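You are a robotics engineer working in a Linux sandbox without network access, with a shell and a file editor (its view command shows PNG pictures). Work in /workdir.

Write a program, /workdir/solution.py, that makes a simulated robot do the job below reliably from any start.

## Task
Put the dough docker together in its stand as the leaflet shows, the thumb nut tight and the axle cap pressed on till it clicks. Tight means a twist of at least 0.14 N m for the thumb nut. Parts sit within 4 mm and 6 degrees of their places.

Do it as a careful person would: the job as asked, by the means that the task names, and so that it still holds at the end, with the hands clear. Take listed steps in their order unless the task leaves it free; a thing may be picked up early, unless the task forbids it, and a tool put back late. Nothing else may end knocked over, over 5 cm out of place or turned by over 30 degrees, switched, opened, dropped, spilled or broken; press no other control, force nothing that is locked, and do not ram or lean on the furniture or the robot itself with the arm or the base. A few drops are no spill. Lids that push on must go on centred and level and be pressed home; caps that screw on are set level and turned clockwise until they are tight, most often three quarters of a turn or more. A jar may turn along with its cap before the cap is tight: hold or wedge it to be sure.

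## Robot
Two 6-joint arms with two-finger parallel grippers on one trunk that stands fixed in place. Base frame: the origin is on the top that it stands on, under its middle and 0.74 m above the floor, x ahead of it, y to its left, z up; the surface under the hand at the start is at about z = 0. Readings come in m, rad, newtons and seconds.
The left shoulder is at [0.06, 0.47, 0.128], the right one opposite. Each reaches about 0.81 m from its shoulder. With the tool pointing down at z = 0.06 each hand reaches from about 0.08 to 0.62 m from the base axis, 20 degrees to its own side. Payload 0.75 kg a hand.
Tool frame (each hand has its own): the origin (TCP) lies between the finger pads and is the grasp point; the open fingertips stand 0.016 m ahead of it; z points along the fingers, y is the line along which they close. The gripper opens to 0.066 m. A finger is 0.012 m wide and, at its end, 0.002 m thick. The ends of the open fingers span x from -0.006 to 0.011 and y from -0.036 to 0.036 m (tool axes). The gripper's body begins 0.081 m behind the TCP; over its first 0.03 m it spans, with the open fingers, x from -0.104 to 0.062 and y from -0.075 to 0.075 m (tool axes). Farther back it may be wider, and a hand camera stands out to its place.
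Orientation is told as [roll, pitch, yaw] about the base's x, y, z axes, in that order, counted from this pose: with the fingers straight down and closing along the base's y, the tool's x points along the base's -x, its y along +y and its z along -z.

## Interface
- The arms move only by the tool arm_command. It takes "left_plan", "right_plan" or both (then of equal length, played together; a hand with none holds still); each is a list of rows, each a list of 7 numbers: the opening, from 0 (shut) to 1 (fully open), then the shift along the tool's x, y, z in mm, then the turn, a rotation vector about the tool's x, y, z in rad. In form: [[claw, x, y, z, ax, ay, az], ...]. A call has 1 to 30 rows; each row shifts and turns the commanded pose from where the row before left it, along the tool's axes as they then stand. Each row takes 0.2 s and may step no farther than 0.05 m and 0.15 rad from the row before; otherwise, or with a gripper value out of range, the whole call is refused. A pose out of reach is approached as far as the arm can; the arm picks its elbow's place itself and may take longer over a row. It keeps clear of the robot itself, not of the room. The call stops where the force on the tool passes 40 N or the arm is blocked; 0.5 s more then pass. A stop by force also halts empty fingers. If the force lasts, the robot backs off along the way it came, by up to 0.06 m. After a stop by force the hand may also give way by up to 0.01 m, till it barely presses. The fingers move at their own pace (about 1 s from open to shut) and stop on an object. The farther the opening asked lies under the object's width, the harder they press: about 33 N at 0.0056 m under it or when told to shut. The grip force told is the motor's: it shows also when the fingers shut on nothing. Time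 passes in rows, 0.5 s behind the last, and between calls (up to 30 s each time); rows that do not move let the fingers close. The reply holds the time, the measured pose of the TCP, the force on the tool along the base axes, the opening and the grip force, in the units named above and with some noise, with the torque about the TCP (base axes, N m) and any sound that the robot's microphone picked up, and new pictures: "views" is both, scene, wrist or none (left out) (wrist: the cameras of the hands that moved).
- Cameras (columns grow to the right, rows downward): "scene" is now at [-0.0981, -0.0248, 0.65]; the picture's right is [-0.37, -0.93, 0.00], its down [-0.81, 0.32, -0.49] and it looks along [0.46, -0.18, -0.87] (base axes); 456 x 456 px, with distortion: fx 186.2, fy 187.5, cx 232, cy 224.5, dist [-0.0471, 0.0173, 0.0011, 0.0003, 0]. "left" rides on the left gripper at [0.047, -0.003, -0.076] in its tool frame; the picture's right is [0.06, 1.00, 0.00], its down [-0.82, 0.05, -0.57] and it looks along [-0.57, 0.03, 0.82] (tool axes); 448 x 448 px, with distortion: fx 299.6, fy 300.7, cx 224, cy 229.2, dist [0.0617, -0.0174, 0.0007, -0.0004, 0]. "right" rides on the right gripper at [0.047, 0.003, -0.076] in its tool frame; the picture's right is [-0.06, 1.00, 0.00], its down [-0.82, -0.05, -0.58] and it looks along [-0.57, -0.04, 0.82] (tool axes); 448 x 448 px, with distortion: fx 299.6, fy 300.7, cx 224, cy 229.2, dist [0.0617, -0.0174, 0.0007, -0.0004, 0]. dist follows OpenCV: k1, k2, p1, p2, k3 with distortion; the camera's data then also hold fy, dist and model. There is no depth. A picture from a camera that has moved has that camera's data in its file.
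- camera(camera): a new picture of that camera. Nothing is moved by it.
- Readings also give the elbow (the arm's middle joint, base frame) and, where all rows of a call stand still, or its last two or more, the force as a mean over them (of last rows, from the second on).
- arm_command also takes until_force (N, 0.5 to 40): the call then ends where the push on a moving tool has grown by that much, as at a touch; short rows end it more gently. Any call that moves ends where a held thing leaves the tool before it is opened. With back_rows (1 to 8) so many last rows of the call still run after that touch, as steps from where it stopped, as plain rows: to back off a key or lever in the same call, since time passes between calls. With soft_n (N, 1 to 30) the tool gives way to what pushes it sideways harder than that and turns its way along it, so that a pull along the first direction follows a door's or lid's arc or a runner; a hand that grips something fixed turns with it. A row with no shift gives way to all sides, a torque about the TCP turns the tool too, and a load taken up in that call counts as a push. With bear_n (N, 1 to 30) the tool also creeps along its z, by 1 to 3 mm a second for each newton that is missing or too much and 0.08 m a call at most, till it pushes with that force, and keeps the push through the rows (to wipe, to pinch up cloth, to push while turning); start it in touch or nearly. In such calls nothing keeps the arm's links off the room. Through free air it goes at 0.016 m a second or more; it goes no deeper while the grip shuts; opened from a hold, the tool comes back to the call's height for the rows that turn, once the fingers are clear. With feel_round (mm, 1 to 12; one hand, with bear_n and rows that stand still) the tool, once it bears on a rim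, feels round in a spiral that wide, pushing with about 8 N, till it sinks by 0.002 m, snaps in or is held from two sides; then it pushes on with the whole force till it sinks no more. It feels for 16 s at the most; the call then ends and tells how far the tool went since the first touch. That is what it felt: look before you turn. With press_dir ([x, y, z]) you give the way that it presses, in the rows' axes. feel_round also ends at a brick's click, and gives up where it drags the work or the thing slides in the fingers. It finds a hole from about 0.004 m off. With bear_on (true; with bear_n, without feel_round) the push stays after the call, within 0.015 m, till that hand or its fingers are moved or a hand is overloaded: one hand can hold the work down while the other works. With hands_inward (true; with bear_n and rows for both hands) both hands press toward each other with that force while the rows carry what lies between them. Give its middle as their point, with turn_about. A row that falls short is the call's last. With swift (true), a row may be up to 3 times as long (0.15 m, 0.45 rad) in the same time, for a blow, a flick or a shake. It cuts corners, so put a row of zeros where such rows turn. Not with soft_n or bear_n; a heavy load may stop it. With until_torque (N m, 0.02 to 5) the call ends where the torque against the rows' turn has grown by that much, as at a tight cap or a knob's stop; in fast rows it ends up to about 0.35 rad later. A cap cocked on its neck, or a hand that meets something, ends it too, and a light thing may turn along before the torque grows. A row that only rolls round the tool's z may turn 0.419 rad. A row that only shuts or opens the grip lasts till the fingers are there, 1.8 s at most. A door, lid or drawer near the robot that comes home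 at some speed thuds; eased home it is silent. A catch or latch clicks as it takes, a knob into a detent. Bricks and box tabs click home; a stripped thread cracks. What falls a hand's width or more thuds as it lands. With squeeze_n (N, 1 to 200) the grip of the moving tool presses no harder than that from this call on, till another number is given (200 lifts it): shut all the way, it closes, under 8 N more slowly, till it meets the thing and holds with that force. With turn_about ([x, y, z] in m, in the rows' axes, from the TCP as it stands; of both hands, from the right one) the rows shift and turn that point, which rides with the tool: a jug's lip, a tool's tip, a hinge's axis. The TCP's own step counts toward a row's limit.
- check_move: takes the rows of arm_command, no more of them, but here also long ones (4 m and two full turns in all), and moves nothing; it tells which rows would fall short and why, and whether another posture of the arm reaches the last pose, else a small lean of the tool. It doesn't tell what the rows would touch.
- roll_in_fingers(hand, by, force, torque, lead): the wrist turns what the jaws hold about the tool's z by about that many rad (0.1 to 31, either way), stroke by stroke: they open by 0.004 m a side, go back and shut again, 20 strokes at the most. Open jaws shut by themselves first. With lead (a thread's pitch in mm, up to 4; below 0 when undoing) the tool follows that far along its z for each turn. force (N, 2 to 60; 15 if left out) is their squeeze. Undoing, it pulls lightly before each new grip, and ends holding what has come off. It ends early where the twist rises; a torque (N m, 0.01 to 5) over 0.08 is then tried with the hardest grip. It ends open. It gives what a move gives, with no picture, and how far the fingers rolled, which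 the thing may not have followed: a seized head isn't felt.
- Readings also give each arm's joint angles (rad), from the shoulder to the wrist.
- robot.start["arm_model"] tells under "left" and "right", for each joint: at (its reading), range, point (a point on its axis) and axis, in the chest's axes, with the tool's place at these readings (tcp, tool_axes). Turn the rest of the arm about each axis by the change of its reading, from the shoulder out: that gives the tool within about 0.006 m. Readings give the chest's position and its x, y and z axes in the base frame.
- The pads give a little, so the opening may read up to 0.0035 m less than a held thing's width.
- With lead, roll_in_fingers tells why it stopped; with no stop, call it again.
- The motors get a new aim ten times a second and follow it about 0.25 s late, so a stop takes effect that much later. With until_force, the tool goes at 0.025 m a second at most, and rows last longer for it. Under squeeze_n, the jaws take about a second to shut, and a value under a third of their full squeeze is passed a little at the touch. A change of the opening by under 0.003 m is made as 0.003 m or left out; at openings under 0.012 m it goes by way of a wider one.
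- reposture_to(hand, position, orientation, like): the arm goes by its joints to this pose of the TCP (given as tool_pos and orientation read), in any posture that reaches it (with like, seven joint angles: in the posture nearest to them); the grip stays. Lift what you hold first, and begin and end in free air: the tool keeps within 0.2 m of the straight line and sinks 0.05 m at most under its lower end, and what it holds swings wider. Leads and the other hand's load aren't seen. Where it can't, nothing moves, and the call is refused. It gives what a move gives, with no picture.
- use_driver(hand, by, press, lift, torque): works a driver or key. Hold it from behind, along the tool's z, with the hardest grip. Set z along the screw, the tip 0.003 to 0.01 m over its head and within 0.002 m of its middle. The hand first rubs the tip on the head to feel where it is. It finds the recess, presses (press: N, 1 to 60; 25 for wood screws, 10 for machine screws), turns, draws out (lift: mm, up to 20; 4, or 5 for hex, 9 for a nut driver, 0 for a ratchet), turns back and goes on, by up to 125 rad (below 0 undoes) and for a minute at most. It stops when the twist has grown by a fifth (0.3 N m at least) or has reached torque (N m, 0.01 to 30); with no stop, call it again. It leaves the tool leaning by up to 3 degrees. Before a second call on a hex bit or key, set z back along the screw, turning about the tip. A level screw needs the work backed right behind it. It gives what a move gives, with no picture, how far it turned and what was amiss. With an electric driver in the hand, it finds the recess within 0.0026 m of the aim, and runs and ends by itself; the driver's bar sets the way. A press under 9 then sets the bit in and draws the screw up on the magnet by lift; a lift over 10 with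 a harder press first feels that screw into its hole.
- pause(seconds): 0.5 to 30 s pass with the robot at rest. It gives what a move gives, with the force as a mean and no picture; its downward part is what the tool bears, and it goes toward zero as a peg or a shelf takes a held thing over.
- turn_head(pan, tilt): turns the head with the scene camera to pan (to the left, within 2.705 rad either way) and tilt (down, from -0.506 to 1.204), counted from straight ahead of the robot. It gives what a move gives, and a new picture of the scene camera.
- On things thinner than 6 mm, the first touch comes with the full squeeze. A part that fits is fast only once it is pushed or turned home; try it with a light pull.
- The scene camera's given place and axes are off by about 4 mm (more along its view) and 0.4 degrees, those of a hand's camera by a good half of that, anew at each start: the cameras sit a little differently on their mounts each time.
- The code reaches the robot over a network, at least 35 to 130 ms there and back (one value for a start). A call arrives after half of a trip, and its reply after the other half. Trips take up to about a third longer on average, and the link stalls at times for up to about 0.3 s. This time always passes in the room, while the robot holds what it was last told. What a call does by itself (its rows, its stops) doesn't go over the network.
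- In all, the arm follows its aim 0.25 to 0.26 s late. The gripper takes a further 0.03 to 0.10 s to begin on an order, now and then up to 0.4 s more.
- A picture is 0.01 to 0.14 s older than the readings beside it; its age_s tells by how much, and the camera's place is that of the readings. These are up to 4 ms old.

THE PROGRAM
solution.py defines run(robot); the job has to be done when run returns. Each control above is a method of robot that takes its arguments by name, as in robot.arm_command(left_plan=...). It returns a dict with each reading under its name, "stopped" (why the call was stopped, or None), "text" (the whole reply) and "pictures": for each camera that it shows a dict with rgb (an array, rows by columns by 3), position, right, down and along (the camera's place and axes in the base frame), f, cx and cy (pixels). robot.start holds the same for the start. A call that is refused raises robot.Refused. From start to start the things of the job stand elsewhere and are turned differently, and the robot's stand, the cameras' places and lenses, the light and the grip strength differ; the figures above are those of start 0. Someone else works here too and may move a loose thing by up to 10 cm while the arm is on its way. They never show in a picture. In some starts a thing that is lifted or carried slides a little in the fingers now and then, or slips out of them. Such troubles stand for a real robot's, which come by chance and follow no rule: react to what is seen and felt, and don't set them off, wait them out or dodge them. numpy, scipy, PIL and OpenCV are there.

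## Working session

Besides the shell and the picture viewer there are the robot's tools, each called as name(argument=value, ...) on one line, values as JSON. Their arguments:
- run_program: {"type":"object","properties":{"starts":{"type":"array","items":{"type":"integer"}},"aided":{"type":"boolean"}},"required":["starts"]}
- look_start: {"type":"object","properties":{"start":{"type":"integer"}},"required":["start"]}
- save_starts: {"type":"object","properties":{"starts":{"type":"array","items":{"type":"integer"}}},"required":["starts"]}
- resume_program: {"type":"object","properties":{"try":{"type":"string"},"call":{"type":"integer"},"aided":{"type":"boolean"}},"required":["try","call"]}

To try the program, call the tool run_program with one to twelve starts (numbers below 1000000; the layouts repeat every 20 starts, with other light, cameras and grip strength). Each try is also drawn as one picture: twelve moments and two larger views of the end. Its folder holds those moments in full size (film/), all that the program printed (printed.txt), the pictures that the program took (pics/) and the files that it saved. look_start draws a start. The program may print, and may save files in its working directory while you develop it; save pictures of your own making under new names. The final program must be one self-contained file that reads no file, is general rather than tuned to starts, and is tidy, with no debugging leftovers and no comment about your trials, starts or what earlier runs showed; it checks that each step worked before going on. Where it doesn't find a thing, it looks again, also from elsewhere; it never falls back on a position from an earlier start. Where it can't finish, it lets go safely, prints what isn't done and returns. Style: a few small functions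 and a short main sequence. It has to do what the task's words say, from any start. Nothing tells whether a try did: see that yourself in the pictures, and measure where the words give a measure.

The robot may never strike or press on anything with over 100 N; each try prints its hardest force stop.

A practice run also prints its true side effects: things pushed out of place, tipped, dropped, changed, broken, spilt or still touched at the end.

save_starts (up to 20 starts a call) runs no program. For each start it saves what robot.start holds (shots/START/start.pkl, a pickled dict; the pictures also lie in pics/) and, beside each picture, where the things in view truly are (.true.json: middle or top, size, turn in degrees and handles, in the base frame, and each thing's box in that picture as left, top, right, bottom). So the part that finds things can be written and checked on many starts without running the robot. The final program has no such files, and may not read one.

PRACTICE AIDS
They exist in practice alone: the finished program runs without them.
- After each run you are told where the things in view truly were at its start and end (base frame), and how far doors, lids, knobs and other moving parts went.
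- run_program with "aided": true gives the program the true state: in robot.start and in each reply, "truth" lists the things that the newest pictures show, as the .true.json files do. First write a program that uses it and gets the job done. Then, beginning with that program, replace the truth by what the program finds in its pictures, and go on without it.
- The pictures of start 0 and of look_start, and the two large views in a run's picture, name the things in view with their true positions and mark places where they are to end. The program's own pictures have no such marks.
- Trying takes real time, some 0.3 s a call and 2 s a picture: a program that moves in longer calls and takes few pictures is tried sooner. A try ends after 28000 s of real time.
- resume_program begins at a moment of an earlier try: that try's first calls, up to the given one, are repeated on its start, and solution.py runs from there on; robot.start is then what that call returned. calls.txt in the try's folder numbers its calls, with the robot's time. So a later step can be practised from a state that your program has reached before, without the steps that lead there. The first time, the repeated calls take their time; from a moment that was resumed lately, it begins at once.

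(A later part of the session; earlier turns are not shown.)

```bash
cd /workdir; wc -l src/*.py; ls dev runs
```

```text
   89 src/a_base.py
  165 src/b_arm.py
  169 src/c_view.py
  255 src/d_parts.py
   96 src/e_calib.py
   62 src/f_room.py
  186 src/g_job.py
   66 src/h_frame.py
  145 src/i_hands.py
  150 src/j_axle.py
   31 src/k_main.py
 1414 total
dev:
L.py
S.py
crop.py
data.py
e1.py
e10.py
e2.py
e3.py
e4.py
e5.py
e6.py
e7.py
e8.py
e9.py
kin.py
lib0.py
lib1.py
log.py
mk.sh
mont.py
state.py
sub.py
vis.py
vis2.py

runs:
002_start1
003_start1
004_start8
005_start1
005_start2
006_start1
006_start3
006_start8
007_start0
008_start1
009_start10
009_start12
009_start13
009_start14
009_start23
009_start28
009_start6
009_start9
010_start1
011_start1
012_start1
013_start1
014_start1
014_start2
015_start1
016_start1
017_start1
018_start20
018_start22
018_start24
018_start25
018_start27
018_start31
019_start22
019_start26
019_start29
019_start34
020_start22
021_start22
022_start22
```

```bash
cd /workdir; cat src/a_base.py src/b_arm.py src/c_view.py
```

```text
"""Puts the dough docker together in its stand.

The hand cameras first survey the board; these pictures also calibrate both arms. Every part is
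then found by fitting its outline to the pictures, measured again in the fingers, brought to its
place and checked there. Lengths are in metres, angles in radians.
"""
from copy import copy
from itertools import product

import cv2
import numpy as np
from scipy.optimize import least_squares, lsq_linear
from scipy.spatial.transform import Rotation

X, Y, Z = np.eye(3)
BOARD_TOP = 0.012


class Failed(Exception):
    """A step did not work."""


# ---------------------------------------------------------------- geometry

def unit(v):
    return v / (np.linalg.norm(v, axis=-1, keepdims=True) + 1e-12)


def norm(v):
    return np.linalg.norm(v, axis=-1)


def turn(v):
    """The rotation matrix of a rotation vector."""
    return cv2.Rodrigues(np.asarray(v, float))[0]


def turn_of(R):
    """The rotation vector of a rotation matrix."""
    return Rotation.from_matrix(R).as_rotvec()


def swing(a, b):
    """The least rotation that takes direction a to direction b."""
    axis = np.cross(a, b)
    return turn(unit(axis) * np.arctan2(norm(axis), a @ b))


def wrap(angle, period=2 * np.pi):
    return (angle + period / 2) % period - period / 2


def heading(v):
    return np.arctan2(v[1], v[0])


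def between(a, b, n):
    return np.asarray(a) + np.linspace(0, 1, n)[:, None] * (np.asarray(b) - a)


def grid(reach, step, first=X, second=Y):
    t = np.arange(-reach, reach + step / 2, step)
    return (t[:, None, None] * first + t[None, :, None] * second).reshape(-1, len(first))


class Pose:
    """A place p with axes R; pose @ other chains poses, pose @ points moves points."""

    def __init__(self, p=(0, 0, 0), R=np.eye(3)):
        self.p, self.R = np.array(p, float), np.array(R, float)

    def __matmul__(self, other):
        if isinstance(other, Pose):
            return Pose(self.p + self.R @ other.p, self.R @ other.R)
        return self.p + np.asarray(other) @ self.R.T

    def __add__(self, shift):
        return Pose(self.p + shift, self.R)

    def inverse(self):
        return Pose(-self.R.T @ self.p, self.R.T)

    def nudged(self, change):
        """Shifted and turned along its own axes by six numbers."""
        return self @ Pose(change[:3], turn(change[3:6]))

    def toward(self, other, share):
        return Pose(self.p + share * (other.p - self.p), self.R @ turn(share * turn_of(self.R.T @ other.R)))


# ---------------------------------------------------------------- arms

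UPPER_ARM, FOREARM, HAND = np.array([0.05955, 0, 0.3]), 0.3, 0.1997
JOINT_LOW = np.array([-2.95, -1.75, 0.28, -2.95, -1.75, -2.95])
JOINT_HIGH = np.array([2.95, 1.2, 2.7, 2.95, 2.1, 2.95])
JOINT_STEP = np.array([0.07, 0.07, 0.09, 0.11, 0.11, 0.13])
RUN_UP = np.array([0.008, 0.006, 0.008, 0.014, 0.014, 0.014])
FULL_GAP = 0.066


class Arm:
    """One arm. Joint angles are as read; poses are true ones, corrected by the calibration."""

    def __init__(self, robot, name):
        self.robot, self.name = robot, name
        self.side = 1 if name == 'left' else -1
        self.shoulder = np.array([0.06, 0.47 * self.side, 0.128])
        self.error = np.zeros(15)  # joint offsets, shift of the base, shift and turn of the tool
        self.claw, self.load = 1.0, None  # the opening asked, and what is held: its kind and its pose in the tool's axes
        self.way = np.zeros(6)  # the way that each joint last went
        self.read(robot.start)
        camera = self.told.inverse() @ camera_pose(robot.start['pictures'][name])
        self.mount = Pose([0.047, -0.003 * self.side, -0.0755], camera.R)  # the camera in the tool's axes

    def read(self, reply):
        self.reply = reply
        self.gap = reply[self.name + '_finger_gap']
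        R = Rotation.from_euler('xyz', reply[self.name + '_orientation']).as_matrix() * [-1, 1, -1]
        self.told = Pose(reply[self.name + '_tool_pos'], R)
        rough = np.delete(reply[self.name + '_joint angles'], 2) * np.where([1, 0, 0, 1, 0, 1], -self.side, 1)
        fine = self.inverse(self.told, rough)
        self.q = rough if fine is None else fine
        return reply

    def links(self, q):
        """The tool's pose, and each joint's place and axis."""
        R, p, places, axes = np.eye(3), self.shoulder, [], []
        for angle, axis, link in zip(q, (Z, Y, Y, Z, Y, Z), (0 * Z, UPPER_ARM, FOREARM * Z, 0 * Z, 0 * Z, HAND * Z)):
            R = R @ turn(angle * axis)
            places.append(p)
            axes.append(R @ axis)
            p = p + R @ link
        return Pose(p, R), np.array(places), np.array(axes)

    def inverse(self, pose, like=None):
        wrist, upper = pose.p - HAND * pose.R[:, 2] - self.shoulder, norm(UPPER_ARM)
        cos = (wrist @ wrist - upper ** 2 - FOREARM ** 2) / (2 * upper * FOREARM)
        if abs(cos) > 1:
            return None
        bend, knee = np.arccos(cos), np.arctan2(UPPER_ARM[0], UPPER_ARM[2])
        lean = np.arctan2(norm(wrist[:2]), wrist[2]) - np.arctan2(FOREARM * np.sin(bend), upper + FOREARM * cos)
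        M = turn(-(lean + bend) * Y) @ turn(-heading(wrist) * Z) @ pose.R
        q = np.array([heading(wrist), lean - knee, bend + knee,
                      heading(M[:, 2]), np.arccos(np.clip(M[2, 2], -1, 1)), np.arctan2(M[2, 1], -M[2, 0])])
        flipped = np.r_[q[:3], wrap(q[3] + np.pi), -q[4], wrap(q[5] + np.pi)]
        return q if like is None else min(q, flipped, key=lambda option: norm(option - like))

    def pose(self, q=None, error=None):
        q, error = self.q if q is None else q, self.error if error is None else error
        return self.links(q + error[:6])[0].nudged(error[9:]) + error[6:9]

    def joints(self, pose, like=None):
        """The joint angles for a pose, or None where the arm cannot take it."""
        q = self.inverse((pose + -self.error[6:9]) @ Pose().nudged(self.error[9:]).inverse(), like)
        if q is None:
            return None
        q = q - self.error[:6]
        return q if np.all((q > JOINT_LOW) & (q < JOINT_HIGH)) else None

    def downward(self, place, lean=0.0, spin=0.0, sway=0.0):
        """Axes of a tool that points down at a place, leans away from the shoulder and is spun."""
        return turn(heading(place - self.shoulder) * Z) @ turn((np.pi - lean) * Y) @ turn(sway * X) @ turn(spin * Z)

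    def command(self, q, way):
        """The pose to ask for, so that weight and friction leave the joints at q."""
        reach = norm((self.links(q)[1][3] - self.shoulder)[:2])
        sag = np.array([0, 0.048 * reach, 0.005, 0, 0, 0])
        friction = np.array([0.0025, 0.004 + 0.033 * reach, 0.007, 0.0025, 0.0043, 0.0037])
        return self.links(q - sag + way * friction)[0]

    def send(self, rows, **options):
        for start in range(0, len(rows), 30):
            plan = [[self.claw] + [float(v) for v in row] for row in rows[start:start + 30]]
            reply = self.read(self.robot.arm_command(**{self.name + '_plan': plan}, **options))
            if reply['stopped']:
                self.way = np.zeros(6)
                if not options or 'left the tool' in reply['stopped']:
                    raise Failed(reply['stopped'].split(';')[0])
                break
        return reply

    def follow(self, path, way=None, rest=1, **options):
        """Goes through a list of joint angles and comes to rest."""
        rows, last, at = [], self.q, self.command(self.q, self.way)
        for q, ahead in zip([self.q] + path, path[:1] + path):
            moves = np.abs(ahead - last) > 1e-3
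            self.way, last = np.where(moves, np.sign(ahead - last), self.way) if way is None else way, np.where(moves, q, last)
            goal = self.command(q, self.way)
            angle = turn_of(at.R.T @ goal.R)
            count = int(max(norm(goal.p - at.p) / 0.049, norm(angle) / 0.149)) + 1
            rows += [np.r_[(goal.p - at.p) @ at.R @ turn(angle * i / count) * 1000, angle] / count for i in range(count)]
            at = goal
        return self.send(rows + [np.zeros(6)] * rest, **options)

    def rest(self):
        return np.array([-0.33 * self.side, -0.48, 1.96, 0, 1.66, 0])

    def arc(self, start, end, pace=1.0):
        """Joint angles on the direct way between two postures."""
        return list(between(start, end, int(np.abs((end - start) / JOINT_STEP / pace).max()) + 2)[1:])

    def chain(self, q, poses, step=0.02):
        """Joint angles on straight ways from a posture through some poses, or None if it cannot be done."""
        start, path = self.pose(q), [q]
        for goal in poses:
            count = int(max(norm(goal.p - start.p) / step, norm(turn_of(start.R.T @ goal.R)) / 0.1)) + 1
            for i in range(count):
                path.append(self.joints(start.toward(goal, (i + 1) / count), path[-1]))
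                if path[-1] is None or np.abs(path[-1] - path[-2]).max() > 0.5:
                    return None
            start = goal
        return path[1:]

    def line(self, goal, step=0.02):
        path = self.chain(self.q, [goal], step)
        if path is None:
            raise Failed(f'the {self.name} arm cannot reach that far')
        return path

    def move(self, goal, step=0.02, **options):
        return self.follow(self.line(goal, step), **options)

    def creep(self, goal, point, way):
        """A fine move of a point of the tool to where the goal has it, in which no joint turns back."""
        end = self.joints(goal, self.q)
        if end is None:
            raise Failed(f'the {self.name} arm cannot reach that far')
        _, places, axes = self.links(end)
        effect = np.hstack([np.cross(axes, goal @ point - places), axes]).T / np.array([[3e-4, 3e-4, 1e-3, 0.01, 0.01, 0.02]]).T
        step = way * lsq_linear(effect * way, effect @ (end - self.q), (0, np.inf)).x
        return self.follow(list(between(self.q, self.q + step, int(norm(step) / 0.02) + 2)[1:]), way, 2)

    def ease(self, goal, point, onward):
        """Comes to a pose with each joint taking up its play on the way that it will have to go on."""
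        path = self.chain(self.q, [goal + -onward, goal], 1)
        if path is None:
            raise Failed(f'the {self.name} arm cannot reach that far')
        way = np.where(path[-1] < path[-2], -1, 1)
        run_up = path[-1] - path[-2] + way * RUN_UP
        self.move(self.pose(path[-1] - 1.4 * run_up), 0.012)
        for share in (0.8, 0.4, 0.15, 0):
            self.creep(self.pose(path[-1] - share * run_up), point, way)

    def grip(self, gap, **options):
        self.claw = float(np.clip(gap / FULL_GAP, 0, 1))
        return self.send([np.zeros(6)] * 2, **options)

    def release(self):
        self.load = None
        self.grip(max(self.gap + 0.012, 0.03))

    def look(self):
        return View(self.send([np.zeros(6)], views='wrist')['pictures'][self.name], self)


# ---------------------------------------------------------------- pictures

FINGER = np.array([[-18.9, 4.7, -30], [-1.5, -0.2, 16.5], [8.4, 0.1, 17.4], [14.4, 15.8, -15]]) / 1000


def camera_pose(picture):
    axes = np.array([picture['right'], picture['down'], picture['along']]).T
    return Pose(picture['position'], Rotation.from_matrix(axes).as_matrix())


def finger_corners(gap, side):
    """The outline of a finger as the hand's camera sees it, in the tool's axes."""
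    return (FINGER + gap / 2 * Y) * [1, side, 1]


class View:
    """A picture with its camera; `free` marks what the fingers do not hide."""

    def __init__(self, picture, arm=None):
        self.lens = np.array([[picture['f'], 0, picture['cx']], [0, picture['fy'], picture['cy']], [0, 0, 1]])
        self.dist = np.array(picture['dist'], float)
        self.image = cv2.GaussianBlur(np.asarray(picture['rgb'], np.float32), (0, 0), 0.8)
        self.across, self.down = (cv2.Sobel(self.image, -1, i, 1 - i, ksize=1) / 2 for i in (1, 0))
        self.free = np.pad(np.ones(np.array(self.image.shape[:2]) - 6, np.uint8), 3)
        self.picture, self.arm, self.camera = picture, arm, camera_pose(picture)
        if arm:
            self.q, self.gap, self.tool = arm.q, arm.gap, arm.pose()
            self.camera = self.tool @ arm.mount
            for side in (1, -1):
                back, near, far, root = self.tool @ finger_corners(self.gap, side)
                line = self.project(np.vstack([between(1.6 * back - 0.6 * near, near, 8), between(far, 1.9 * root - 0.9 * far, 8)]))
                edge = 225 + 700 * side
                outline = [np.round(np.vstack([line, [[edge, line[-1, 1]], [edge, 900], [line[0, 0], 900]]])).astype(np.int32)]
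                cv2.polylines(cv2.fillPoly(self.free, outline, 0), outline, True, 0, 5)

    def in_hand(self):
        """The same picture, with its camera placed in the tool's axes."""
        view = copy(self)
        view.camera = self.arm.mount
        return view

    def project(self, points, camera=None):
        camera = camera or self.camera
        local = (points - camera.p) @ camera.R
        x, y = (local[..., i] / np.maximum(local[..., 2], 1e-3) for i in (0, 1))
        k1, k2, p1, p2, k3 = self.dist
        r2 = np.minimum(x * x + y * y, 3)
        gain = 1 + r2 * (k1 + r2 * (k2 + r2 * k3))
        bent = np.stack([x * gain + 2 * p1 * x * y + p2 * (r2 + 2 * x * x), y * gain + 2 * p2 * x * y + p1 * (r2 + 2 * y * y)], -1)
        return bent * np.diag(self.lens)[:2] + self.lens[:2, 2]

    def sample(self, image, pixels, how=cv2.INTER_LINEAR):
        flat = np.clip(pixels, -9, 999).astype(np.float32).reshape(-1, pixels.shape[-2], 2)
        return cv2.remap(image, flat, None, how).reshape(pixels.shape[:-1] + image.shape[2:])

    def shows(self, points):
        return self.sample(self.free, self.project(points), cv2.INTER_NEAREST) > 0

    def colour(self, points):
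        return self.sample(self.image, self.project(points))

    def normals(self, points, tangents):
        along = unit(self.project(points + 1e-4 * tangents) - self.project(points))
        return along[:, ::-1] * [-1, 1]

    def contrast(self, pixels, normals, tint, how=cv2.INTER_LINEAR):
        """How fast the colour changes across a line: toward the tint, or any way if that is zero."""
        slope = self.sample(self.across, pixels, how) * normals[..., :1] + self.sample(self.down, pixels, how) * normals[..., 1:]
        return np.where(tint.any(-1), (slope * tint).sum(-1), norm(slope))

    def edges(self, pixels, normals, tint, reach):
        """Offset and strength of the best edge within reach of each pixel."""
        steps = np.arange(-reach - 0.5, reach + 0.6, 0.5)
        power = self.contrast(pixels[:, None] + steps[:, None] * normals[:, None], normals[:, None], tint[:, None], cv2.INTER_CUBIC)
        peak = (power[:, 1:-1] >= power[:, :-2]) & (power[:, 1:-1] > power[:, 2:])
        rows, best = np.arange(len(pixels)), np.argmax(peak * power[:, 1:-1] / (1 + (steps[1:-1] / reach) ** 2), 1)
        before, top, after = (power[rows, best + i] for i in range(3))
        fine = np.clip(0.25 * (before - after) / np.minimum(before - 2 * top + after, -1e-6), -0.5, 0.5)
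        return steps[best + 1] + fine, top * peak[rows, best]


# ---------------------------------------------------------------- fitting outlines
# A shape is a function of the eye's place in the thing's own axes. It gives rows of nine numbers:
# a point of the outline, its direction, and the change of colour toward its right-hand side.

ANY, DARKER = np.zeros(3), -np.ones(3) / 3


def outline(points, tangents, tint=ANY):
    return np.hstack(np.broadcast_arrays(points, tangents, tint))


def edge(a, b, count, tint=ANY):
    return outline(between(a, b, count), unit(np.subtract(b, a)), tint)


def rim(radius, height, count, tint=ANY, span=(0, 2 * np.pi)):
    angle = span[0] + (np.arange(count) + 0.5) * (span[1] - span[0]) / count
    out = np.c_[np.cos(angle), np.sin(angle), 0 * angle]
    return outline(radius * out + height * Z, np.cross(Z, out), tint)


def rod(a, b, radius, eye, count, tint=ANY):
    """The two flanks of a cylinder."""
    a, b = np.array(a, float), np.array(b, float)
    out = radius * unit(np.cross(b - a, eye - a))
    return np.vstack([edge(a + out, b + out, count, tint), edge(b - out, a - out, count, tint)])


def silhouette(points, eye, count, tint):
    """The outline of the convex body that some points span."""
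    local = (points - eye) @ swing(Z, unit(points.mean(0) - eye))
    flat = local[:, :2] / local[:, 2:]
    hull = cv2.convexHull(np.float32(flat), clockwise=True, returnPoints=False).ravel()
    hull = np.r_[hull, hull[0]]
    length = np.r_[0, np.cumsum(norm(np.diff(flat[hull], axis=0)))]
    place = np.interp((np.arange(count) + 0.5) / count * length[-1], length, np.arange(len(hull)))
    first, second = points[hull[place.astype(int)]], points[hull[place.astype(int) + 1]]
    return outline(first + (place % 1)[:, None] * (second - first), unit(second - first), tint)


def visible_outline(view, shape, pose):
    rows = shape(pose.inverse() @ view.camera.p)
    rows = rows[view.shows(pose @ rows[:, :3])] if len(rows) else rows
    return rows[:, :3], rows[:, 3:6], rows[:, 6:]


def search(views, shape, pose, shifts):
    """The shifted pose whose outline lies best on the edges of the pictures."""
    score = np.zeros(len(shifts))
    for view in views:
        rows = shape(pose.inverse() @ view.camera.p)
        points = pose @ rows[:, :3]
        power = view.contrast(view.project(points + shifts[:, None]), view.normals(points, rows[:, 3:6] @ pose.R.T), rows[:, 6:])
        score += np.where(view.shows(points + shifts[:, None]), np.tanh(power / 8), 0.15).sum(1)
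    return pose + shifts[np.argmax(score)]


def fit(views, shape, pose, doubt, reaches=(4, 3, 2, 1.5), start=np.zeros(6)):
    """Refines a pose, within the doubt about its own six ways to move.

    Gives it with the share and the number of outline points that then lie on an edge.
    """
    doubt, change = np.array(doubt, float), start.copy()
    for reach in reaches:
        now, effects, offsets, weights = pose.nudged(change * doubt), [np.zeros((0, 6))], [[]], [[]]
        for view in views:
            points, tangents, tint = visible_outline(view, shape, now)
            if len(points):
                pixels, normals = view.project(now @ points), view.normals(now @ points, tangents @ now.R.T)
                offset, power = view.edges(pixels, normals, tint, reach)
                moved = np.array([view.project(pose.nudged((change + step) * doubt) @ points) for step in 0.01 * np.eye(6)])
                effects.append(100 * ((moved - pixels) * normals).sum(-1).T)
                offsets.append(offset)
                weights.append(np.clip((power - 1.5) / 6, 0, 1))
        effect, offset, weight, step = np.vstack(effects), np.concatenate(offsets), np.concatenate(weights), np.zeros(6)
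        for scale in reach / np.array([1, 2, 3, 3]):
            trust = weight / (1 + ((offset - effect @ step) / scale) ** 2) ** 2
            step = np.linalg.solve(effect.T @ (effect * trust[:, None]) + np.eye(6), effect.T @ (trust * offset) - change)
        change += step
    good = (np.abs(offset - effect @ step) < 0.8) & (weight > 0.15)
    return pose.nudged(change * doubt), good.sum() / max(len(good), 1), good.sum()


def refit(views, shape, pose, doubt, reaches=(5, 3, 2, 1.5), tries=12):
    """The best of several fits that begin at different poses within the doubt."""
    starts = np.random.default_rng(0).normal(size=(tries, 6)) * np.linspace(0, 1, tries)[:, None]
    return max((fit(views, shape, pose, doubt, reaches, start) for start in starts), key=lambda result: result[1])
```

```bash
cd /workdir; cat src/d_parts.py src/e_calib.py src/f_room.py
```

```text
# ---------------------------------------------------------------- the parts and how to find them

HOLE = 0.0046
RADIUS = {'disc': 0.0179, 'spacer': 0.0107, 'wheel': 0.019, 'nut': 0.0148, 'cap': 0.0088}
HEIGHT = {'disc': 0.010, 'spacer': 0.010, 'wheel': 0.012, 'nut': 0.014, 'cap': 0.017}
PIN_REACH, PEG_SEAT = 0.0285, 0.020


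def ramp(value, low, high):
    return np.clip((value - low) / (high - low), 0, 1)


def likeness(kind, colours):
    """How much these colours look like a kind of thing, from 0 to 1."""
    r, g, b = np.moveaxis(colours, -1, 0)
    total = r + g + b + 15
    red, yellow, blue = (r - g) / total, (g - b) / total, (b - r) / total
    if kind == 'board':
        return ramp(blue, 0.08, 0.16)
    if kind == 'disc':
        return ramp(red, 0.07, 0.14) * ramp(yellow, 0.05, 0.11)
    if kind == 'nut':
        return ramp(red, 0.2, 0.14) * ramp(yellow, 0.06, 0.12)
    if kind == 'cap':
        return ramp(red, 0.15, 0.28) * ramp(yellow, 0.12, 0.07)
    return ramp(np.abs(blue), 0.18, 0.1) * (ramp(total, 350, 250) if kind == 'spacer' else ramp(total, 250, 480))


def from_above(view, height, middle, reach, step=0.002):
    """The points of a level square, their colours in a picture and which of them it shows."""
    points = grid(reach, step) + [*middle[:2], height]
    points = points.reshape(-1, round(len(points) ** 0.5), 3)
    return points, view.colour(points), view.shows(points)


def spots(view, kind, height, middle, reach):
    """Places where a patch of this kind's colour and size stands out, the clearest first."""
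    points, colours, shown = from_above(view, height, middle, reach + 0.04)
    like, distance = likeness(kind, colours) * shown, norm(grid(0.04, 0.002)).reshape(41, 41)
    outer = (PIN_REACH if kind == 'wheel' else RADIUS[kind]) + 0.003

    def mean(low, high):
        kernel = np.float32((distance >= low) & (distance <= high))
        part = cv2.filter2D(np.float32(shown), -1, kernel / kernel.sum())
        return cv2.filter2D(like, -1, kernel / kernel.sum()) / np.maximum(part, 0.6)

    score = mean(0 if kind == 'cap' else HOLE + 0.001, RADIUS[kind]) - mean(outer, outer + 0.007)
    peaks = (score > 0.35) & (score == cv2.dilate(score, np.ones((13, 13)))) & shown
    peaks &= np.abs(points - middle)[..., :2].max(-1) < reach
    return points[peaks][np.argsort(-score[peaks])]


def ring(kind):
    """The shape of a ring, with the origin in the middle of its top."""
    tint = ANY if kind == 'spacer' else -X
    return lambda eye: np.vstack([rim(RADIUS[kind], 0, 40, tint), rim(HOLE, 0, 20, [0.8, 0.4, 0])])


def close_ring(kind):
    """The shape of a ring from near by: its rim, the bevel of its hole and what bounds the view through it."""
    outer = rim(RADIUS[kind] - 0.0004, 0, 36, DARKER) if kind in ('spacer', 'wheel') else rim(RADIUS[kind] + 0.0001, 0, 40)

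    def shape(eye):
        bore = rim(HOLE, -0.0006, 24)
        bore[bore[:, :2] @ eye[:2] < HOLE ** 2, 2] = 0.0006 - HEIGHT[kind]
        return np.vstack([outer, rim(0.0052, 0, 20, -DARKER), bore])
    return shape


def solid(kind):
    """The shape of a part that lies in any way."""
    radius, height = RADIUS[kind], HEIGHT[kind]
    profile = ((0.0048, 0), (radius, -0.0036), (radius, 0.0005 - height)) if kind == 'cap' else ((radius, 0), (radius, -height))
    points = np.vstack([rim(r, z, 36)[:, :3] for r, z in profile])

    def shape(eye):
        slope = unit(eye + height / 2 * Z)[2]
        if kind == 'cap':
            return np.vstack([silhouette(points, eye, 40, -REDDER)] + [rim(0.0044, -height, 16, DARKER)] * int(slope < -0.25))
        face = [rim(HOLE, -height * (slope < 0), 16), rim(radius, -height * (slope < 0), 24)]
        return np.vstack([silhouette(points, eye, 40, ANY)] + face * int(abs(slope) > 0.25))
    return shape


def centre_of(kind, pose):
    return pose @ (-HEIGHT[kind] / 2 * Z)


def coloured(views, kind, pose):
    """How much the place of a part has its colour in the best of some pictures, from 0 to 1."""
    points = rim(0.003, -0.008, 16) if kind == 'cap' else rim((RADIUS[kind] + HOLE + 0.002) / 2, 0, 16)
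    points = pose @ points[:, :3]
    return max(np.sum(likeness(kind, view.colour(points)) * view.shows(points)) / max(view.shows(points).sum(), 10) for view in views)


def with_pins(views, pose):
    """The pose of a wheel, turned so that its x lies along a pin."""
    angles, total = (np.arange(120) + 0.5) * np.pi / 60, 0
    points = pose @ np.array([rim(radius, -0.005, 120)[:, :3] for radius in (0.022, 0.0235, 0.025)])
    for view in views:
        white, shown = view.colour(points)[..., 0], view.shows(points)
        total += np.sum((white - white.mean()) * shown * np.exp(10j * angles)) / norm(view.camera.p - pose.p) ** 4
    return pose.nudged([0, 0, 0, 0, 0, np.angle(total) / 10])


def patch_centre(views, kind, near):
    """The point near a place at which the patches of a kind's colour in some pictures meet."""
    size = RADIUS[kind]
    points = np.vstack([grid(0.03, 0.002) + [*near[:2], z] for z in np.arange(0.006, 0.05, 0.003)])
    score = -3 * norm(points - near)
    for view in views:
        across = swing(Z, unit(near - view.camera.p))
        for radius, weight in ((0.6 * size, 1), (1.9 * size, -0.7)):
            circle = rim(radius, 0, 12)[:, :3] @ across.T
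            pixels = view.project(points)[:, None] + view.project(near + circle) - view.project(near[None])
            score = score + weight * likeness(kind, view.sample(view.image, pixels)).mean(1)
    weights = np.exp(8 * (score - score.max()))
    return weights @ points / weights.sum()


def part_in(views, kind, near):
    """The pose of a part that lies near a place, and the share of its outline that is seen."""
    centre, shape, to_top = patch_centre(views, kind, near), solid(kind), Pose(HEIGHT[kind] / 2 * Z)
    slants = [(0, 0)] + [(yaw, tilt) for tilt in (0.55, 1.1, 1.57, 2.1, 2.6)[:5 if kind == 'cap' else 3]
                         for yaw in np.arange(8) * np.pi / 4] + [(0, np.pi)] * (kind == 'cap')
    guesses = [Pose(centre, turn(yaw * Z) @ turn(tilt * Y)) @ to_top for yaw, tilt in slants] + [Pose(centre)]
    pose, share, _ = max((fit(views, shape, guess, [0.003] * 3 + [0.2, 0.2, 0], (7, 4, 3, 2, 1.5)) for guess in guesses),
                         key=lambda result: result[2] + 60 * result[1])
    if pose.R[2, 2] < 0 and kind != 'cap':
        pose = pose.nudged([0, 0, -HEIGHT[kind], np.pi, 0, 0])
    level = fit(views, shape, Pose(centre_of(kind, pose)) @ to_top, [0.002] * 3 + [0] * 3)
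    pose, share = level[:2] if pose.R[2, 2] > 0.96 and level[1] > share - 0.12 else (pose, share)
    return with_pins(views, pose) if kind == 'wheel' else pose, share


def rings_in(view, kind, height, middle, reach, most=8):
    """The tops of the level rings of a kind that a picture shows."""
    found = []
    for spot in spots(view, kind, height, middle, reach)[:most]:
        pose = search([view], ring(kind), Pose(spot), grid(0.009, 0.0008))
        pose, share, count = fit([view], ring(kind), pose, [0.005] * 3 + [0] * 3, (3, 2, 1.5))
        if share > 0.6 and count > 30 and all(norm(pose.p - other) > 0.015 for other in found):
            found.append(pose.p)
    return found


# The frame's own z is its axle, from the middle of the bottom bar; the handle points along its -y.
BAR, HANDLE_HEIGHT, HANDLE_START, HANDLE_END, HANDLE_RADIUS = 0.048, 0.078, 0.068, 0.186, 0.012
WIRE, COLLAR_TOP, TIP = 0.004, 0.018, 0.168
# The stand's origin lies in the middle of its plate's top; its post stands toward its -y.
PLATE, PLATE_TOP = np.array([0.0355, 0.1175, 0]), 0.024
SEAT = Pose([0, 0.075, WIRE])
REDDER = np.array([0.7, -0.35, -0.35])


def stack_top(kinds):
    return COLLAR_TOP + sum(HEIGHT[kind] for kind in kinds)


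def on_handle(distance):
    return np.array([0, -distance, HANDLE_HEIGHT])


def handle(eye):
    rows = [rod(on_handle(HANDLE_START + 0.01), on_handle(HANDLE_END - 0.01), HANDLE_RADIUS - 0.0002, eye, 16, -REDDER)]
    for distance, way, radius in ((HANDLE_START, Y, 0.0085), (HANDLE_END, -Y, 0.009)):
        end = Pose(on_handle(distance), swing(Z, way))
        seen_from = end.inverse() @ eye
        outer = heading(seen_from) + np.pi * (seen_from[2] > 0)
        arc = rim(radius, 0, 8, -REDDER, (outer - 1.1, outer + 1.1))
        rows.append(outline(end @ arc[:, :3], arc[:, 3:6] @ end.R.T * np.sign(seen_from[2]), -REDDER))
    return np.vstack(rows)


def frame_shape(eye, tint=(-0.7, 0, 0.7)):
    wires = ((0.025 * Z, (TIP - 0.005) * Z, 20), (-0.01 * Y, (0.006 - BAR) * Y, 6),
             (0.006 * Z - BAR * Y, on_handle(BAR) - 0.006 * Z, 10))
    return np.vstack([handle(eye)] + [rod(a, b, WIRE - 0.0003, eye, count, tint) for a, b, count in wires])


def upright_frame(eye):
    return frame_shape(eye, ANY)


def tip_shape(eye):
    """The end of the axle: a flat with a bevel round it."""
    away = heading(-eye)
    return np.vstack([rim(0.0032, 0, 24), rim(WIRE, -0.0008, 10, ANY, (away - 1.4, away + 1.4)), rod(-0.003 * Z, -0.02 * Z, WIRE, eye, 6)])


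def tip_in(views, guess, reach=0.014):
    """The axle's tip, known by its plain flat with an edge all round, and how clear it is from 0 to 1."""
    shifts = np.vstack([grid(reach, 0.00045) + z * Z for z in np.linspace(-0.003, 0.003, 7)])
    score, inside = 0, np.vstack([rim(0.0008, 0, 4), rim(0.0019, 0, 8)])[:, :3]
    for view in views:
        rows = tip_shape(view.camera.p - guess)
        points, moves = guess + rows[:, :3], (view.project(guess + shifts) - view.project(guess))[:, None]
        power = view.contrast(view.project(points) + moves, view.normals(points, rows[:, 3:6]), rows[:, 6:])
        slope = np.hypot(*(norm(view.sample(image, view.project(guess + inside) + moves)) for image in (view.across, view.down)))
        score = score + (np.tanh(power / 14).mean(1) - np.tanh(slope / 14).mean(1)) / len(views)
    start = Pose(guess + shifts[np.argmax(score)])
    pose, share, _ = fit(views, tip_shape, start, [0.0005, 0.0005, 0.0007, 0, 0, 0], (1.5, 1, 1))
    return pose.p, score.max()


def stand_shape(eye):
    corners = PLATE * [[1, -1, 0], [1, 1, 0], [-1, 1, 0], [-1, -1, 0]]
    rows = [edge(0.95 * a + 0.05 * b, 0.05 * a + 0.95 * b, 16, -X) for a, b in zip(corners, corners[1:])]
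    for side in (1, -1):
        x, y = 0.0104 * side, 0.0508 + 0.0347 * side
        wall, stop = 0.0138 * ((eye[0] - x) * side < 0), 0.0074 * ((eye[1] - y) * side < 0)
        rows.append(edge([x, 0.0508 - 0.029 * side, wall], [x, 0.0508 + 0.029 * side, wall], 10, -DARKER))
        rows.append(edge([0.004 * side, y, stop], [-0.004 * side, y, stop], 6, -DARKER))
    post = np.array([[x, y, 0] for x in (0.0186, -0.0186) for y in (-0.1025, -0.0895)])
    angles = wrap(np.array([heading(corner - eye) for corner in post]) - heading(post.mean(0) - eye))
    rows += [edge(corner + 0.01 * Z, corner + 0.085 * Z, 12) for corner in post[[np.argmin(angles), np.argmax(angles)]]]
    return np.vstack(rows)


def oblong_in(view, kind, height, middle, reach, size):
    """A level pose, its y along the length, for the patch of a kind's colour that is nearest a size."""
    points, colours, shown = from_above(view, height, middle, reach)
    mask = cv2.morphologyEx(np.uint8(likeness(kind, colours) * shown > 0.5), cv2.MORPH_OPEN, np.ones((5, 5)))
    count, labels = cv2.connectedComponents(mask)
    boxes = [cv2.minAreaRect(np.float32(points[labels == i][:, :2])) for i in range(1, count)]
    boxes = [box for box in boxes if np.all(np.abs(np.sort(box[1]) - size) < 0.012 + 0.1 * np.array(size))]
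    if not boxes:
        return None
    centre, sides, angle = min(boxes, key=lambda box: norm(np.sort(box[1]) - size))
    return Pose([*centre, height], turn(np.radians(angle + 90 * (sides[0] > sides[1])) * Z))


def best_fit(views, shape, guesses, doubt, reach=0.008):
    """The guess that fits best once it is refined, and the share of its outline that is seen."""
    fits = [fit(views, shape, search(views, shape, guess, grid(reach, 0.002)), doubt, (6, 4, 3, 2, 1.5)) for guess in guesses]
    pose, share, count = max(fits, key=lambda result: result[1] * min(result[2], 60), default=(None, 0, 0))
    return pose, share * (count > 40)


def stand_in(views, board):
    guesses = [oblong_in(view, 'wheel', PLATE_TOP, board.p, 0.32, (0.072, 0.22)) for view in views]
    guesses = [guess.nudged([0, 0, 0, 0, 0, way]) for guess in guesses if guess for way in (0, np.pi)]
    pose, share = best_fit(views, stand_shape, guesses[:6], [0.004, 0.004, 0.0005, 0, 0, 0.04], 0.016)
    return pose if share > 0.55 else None


def lying_frame_in(views, board):
    middle = Pose(-on_handle((HANDLE_START + HANDLE_END) / 2))
    guesses = [oblong_in(view, 'cap', BOARD_TOP + HANDLE_RADIUS, board.p, 0.32, (0.024, 0.118)) for view in views]
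    guesses = [guess.nudged([0, 0, 0, 0, 0, way]).nudged([0, 0, 0, 0, face, 0]) @ middle
               for guess in guesses if guess for way in (0, np.pi) for face in (np.pi / 2, -np.pi / 2)]
    pose, share = best_fit(views, frame_shape, guesses[:8], [0.0002, 0.004, 0.004, 0.04, 0.002, 0.002])
    return pose if share > 0.5 else None


# ---------------------------------------------------------------- calibration

ERROR_SIZE = np.r_[0.015, 0.01, 0.01, 0.05, 0.05, 0.05, 0.006, 0.004, 0.002, [0.001] * 3, [0.004] * 3]


def find_camera(arm, view):
    """Finds how the camera sits on the gripper, from the outline of the open fingers."""
    def fingers(eye):
        rows = []
        for side in (1, -1):
            corners = finger_corners(view.gap, side)[::-side]
            rows += [edge(0.9 * a + 0.1 * b, 0.1 * a + 0.9 * b, 12 if norm(a - b) < 0.02 else 32, -DARKER)
                     for a, b in zip(corners, corners[1:])]
        return np.vstack(rows)

    bare = View(view.picture)
    bare.camera = arm.mount
    shifts = np.vstack([grid(0.008, 0.0007) + z * Z for z in np.arange(-0.006, 0.007, 0.002)])
    pose, share, _ = fit([bare], fingers, search([bare], fingers, Pose(), shifts), [0.003] * 3 + [0.004] * 3, (5, 3, 2, 1.5))
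    if share > 0.6:
        arm.mount = pose.inverse() @ arm.mount
    return share > 0.6


class Survey:
    """The rings on their pegs serve as marks from which the errors of both arms are worked out."""

    def __init__(self, arms):
        self.arms, self.kinds, self.marks, self.sights = arms, [], np.zeros((0, 3)), []

    def match(self, kind, place, within):
        gaps = np.where(np.array(self.kinds, str) == kind, norm((self.marks - place)[:, :2]), 1)
        return int(np.argmin(gaps)) if np.any(gaps < within) else None

    def add(self, view, board):
        seen = []
        for kind in ('wheel', 'disc', 'spacer'):
            top, eye = PEG_SEAT + HEIGHT[kind], view.camera.p
            for place in rings_in(view, kind, top, board.p, 0.34):
                place = eye + (place - eye) * (top - eye[2]) / (place[2] - eye[2])
                if norm(place - eye) < 0.42 and on_board(board, place, 0.02):
                    seen.append((kind, place))
        shifts = [0 * Z] + [mark - place for _, place in seen for mark in self.marks if norm(mark - place) < 0.045]
        shift = max(shifts, key=lambda s: sum(self.match(k, p + s, 0.015) is not None for k, p in seen) - 20 * norm(s))
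        marks = []
        for kind, place in seen:
            if self.match(kind, place + shift, 0.025) is None:
                self.kinds.append(kind)
                self.marks = np.vstack([self.marks, place + shift])
            marks.append(self.match(kind, place + shift, 0.025))
        if seen:
            self.sights.append((view, marks, view.project(np.array([place for _, place in seen]))))
            self.adjust()

    def adjust(self, rounds=5):
        tops, cameras = PEG_SEAT + np.array([HEIGHT[kind] for kind in self.kinds]), {}

        def camera(view, error):
            key = id(view), error.tobytes()
            if key not in cameras:
                cameras[key] = view.arm.pose(view.q, error * ERROR_SIZE) @ view.arm.mount
            return cameras[key]

        def misfit(x):
            errors, marks = dict(zip(self.arms, x[:30].reshape(2, 15))), x[30:].reshape(-1, 3) / 100
            off = [view.project(marks[which], camera(view, errors[view.arm])) - pixels for view, which, pixels in self.sights]
            off = np.r_[np.concatenate(off).ravel() / 0.3, (marks[:, 2] - tops) / 0.0003]
            return np.r_[x[:30], off / (1 + (off / 3) ** 2) ** 0.25]

        start = np.concatenate([arm.error / ERROR_SIZE for arm in self.arms] + [self.marks.ravel() * 100])
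        result = least_squares(misfit, start, max_nfev=rounds)
        self.marks, self.spread = result.x[30:].reshape(-1, 3) / 100, 0.3 * np.median(np.abs(result.fun[30:]))
        for arm, error in zip(self.arms, result.x[:30].reshape(2, 15)):
            arm.error = error * ERROR_SIZE


BOARD_SIZE = np.array([0.32, 0.62])


def on_board(board, place, margin=0.0):
    return np.all(np.abs(board.inverse() @ place)[..., :2] < BOARD_SIZE / 2 + margin, -1)


def board_in(view):
    """The blue board in a picture of the scene camera, its x pointing away from the robot."""
    points, colours, _ = from_above(view, BOARD_TOP, 0.3 * X, 0.6, 0.003)
    count, labels, stats, _ = cv2.connectedComponentsWithStats(np.uint8(likeness('board', colours) * (colours[..., 2] > 60) > 0.8))
    if count < 2:
        return None
    patch = points[labels == 1 + np.argmax(stats[1:, cv2.CC_STAT_AREA])]
    middle, size, angle = cv2.minAreaRect(np.float32(patch[:, :2]))
    if np.abs(np.sort(size) - BOARD_SIZE).max() > 0.04:
        return None
    return Pose([*middle, BOARD_TOP], turn(wrap(np.radians(angle + 90 * (size[0] > size[1])), np.pi) * Z))


# ---------------------------------------------------------------- keeping clear

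BODY = np.array([[[-0.04, -0.075, -0.135], [0.062, 0.075, -0.081]], [[-0.104, -0.035, -0.14], [0, 0.035, -0.081]]])
FINGER_BOXES = np.array([[[-0.005, 0, 0.005], [0.011, 0.005, 0.017]], [[-0.013, 0, -0.015], [0.014, 0.015, 0.005]],
                         [[-0.025, 0, -0.045], [0.02, 0.026, -0.015]], [[-0.035, 0, -0.081], [0.025, 0.04, -0.045]]])
LOAD = np.array([[[-0.025, -0.03, -0.005], [0.03, 0.03, 0.025]]])


def balls(points, radius):
    points = np.atleast_2d(points)
    return np.c_[points, np.full(len(points), radius)]


def clearance(arm, q, things, gap=FULL_GAP, load=False):
    """The least room between an arm and a set of balls, or between its gripper's body and the board."""
    tool, places = arm.pose(q), arm.links(q)[1]
    finger = FINGER_BOXES + gap / 2 * Y
    boxes = np.vstack([BODY, finger, np.sort(finger * [1, -1, 1], axis=1)] + [LOAD] * load)
    local = (tool.inverse() @ things[:, :3])[:, None]
    room = [(norm(local - np.clip(local, boxes[:, 0], boxes[:, 1])).min(1) - things[:, 3]).min()]
    for a, b in ((places[2], places[3]), (places[3], tool @ (-0.14 * Z))):
        along = np.clip((things[:, :3] - a) @ (b - a) / norm(b - a) ** 2, 0, 1)
        room.append((norm(things[:, :3] - a - along[:, None] * (b - a)) - things[:, 3]).min() - 0.035)
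    room.append(tool.p[2] + np.min((boxes if load else BODY) * tool.R[2], axis=1).sum(1).min() - BOARD_TOP)
    return min(room)


def arm_balls(arm):
    tool, places = arm.pose(), arm.links(arm.q)[1]
    return np.vstack([balls(between(places[2], places[3], 10), 0.04), balls(between(places[3], tool @ (-0.05 * Z), 6), 0.04),
                      balls(tool @ np.array([[-0.07, 0, -0.11], [0.02, 0.04, -0.11], [0.02, -0.04, -0.11]]), 0.045),
                      balls(tool @ between(-arm.gap / 2 * Y, arm.gap / 2 * Y, 3), 0.02)])


def pole_balls():
    return np.vstack([balls(between(0 * Z, 0.04 * Z, 3), 0.048), balls(between(0.08 * Z, [-0.08, 0, 0.6], 25), 0.034)])


def leaflet_balls(board):
    """The leaflet leans back from a line behind the board."""
    foot, slope = np.array([BOARD_SIZE[0] / 2 + 0.04, 0, -BOARD_TOP]), np.array([0.14, 0, 0.265])
    sheet = [between(foot + share * slope - 0.205 * Y, foot + share * slope + 0.205 * Y, 28) for share in np.linspace(0, 1, 20)]
    return balls(board @ np.vstack(sheet), 0.01)


def stand_balls(stand):
    post = [between([x, -0.096, 0], [x, -0.096, 0.086], 10) for x in (-0.012, 0, 0.012)]
    plate = [between([x, -0.11, -0.008], [x, 0.11, -0.008], 18) for x in np.linspace(-0.028, 0.028, 5)]
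    return balls(stand @ np.vstack(post + plate + [between([0, 0.02, 0.006], [0, 0.08, 0.006], 6)]), 0.009)


def frame_balls(frame):
    corners = [TIP * Z, 0 * Z, -BAR * Y, on_handle(BAR), on_handle(HANDLE_START)]
    wire = np.vstack([between(a, b, 14) for a, b in zip(corners, corners[1:])])
    return np.vstack([balls(frame @ wire, WIRE), balls(frame @ between(on_handle(HANDLE_START + 0.01), on_handle(HANDLE_END - 0.01), 10), HANDLE_RADIUS)])


def part_balls(kind, pose):
    size, height = PIN_REACH if kind == 'wheel' else RADIUS[kind], HEIGHT[kind] / 2
    return balls(pose @ np.vstack([rim(size - height, -height, 10)[:, :3], -height * Z]), height)
```

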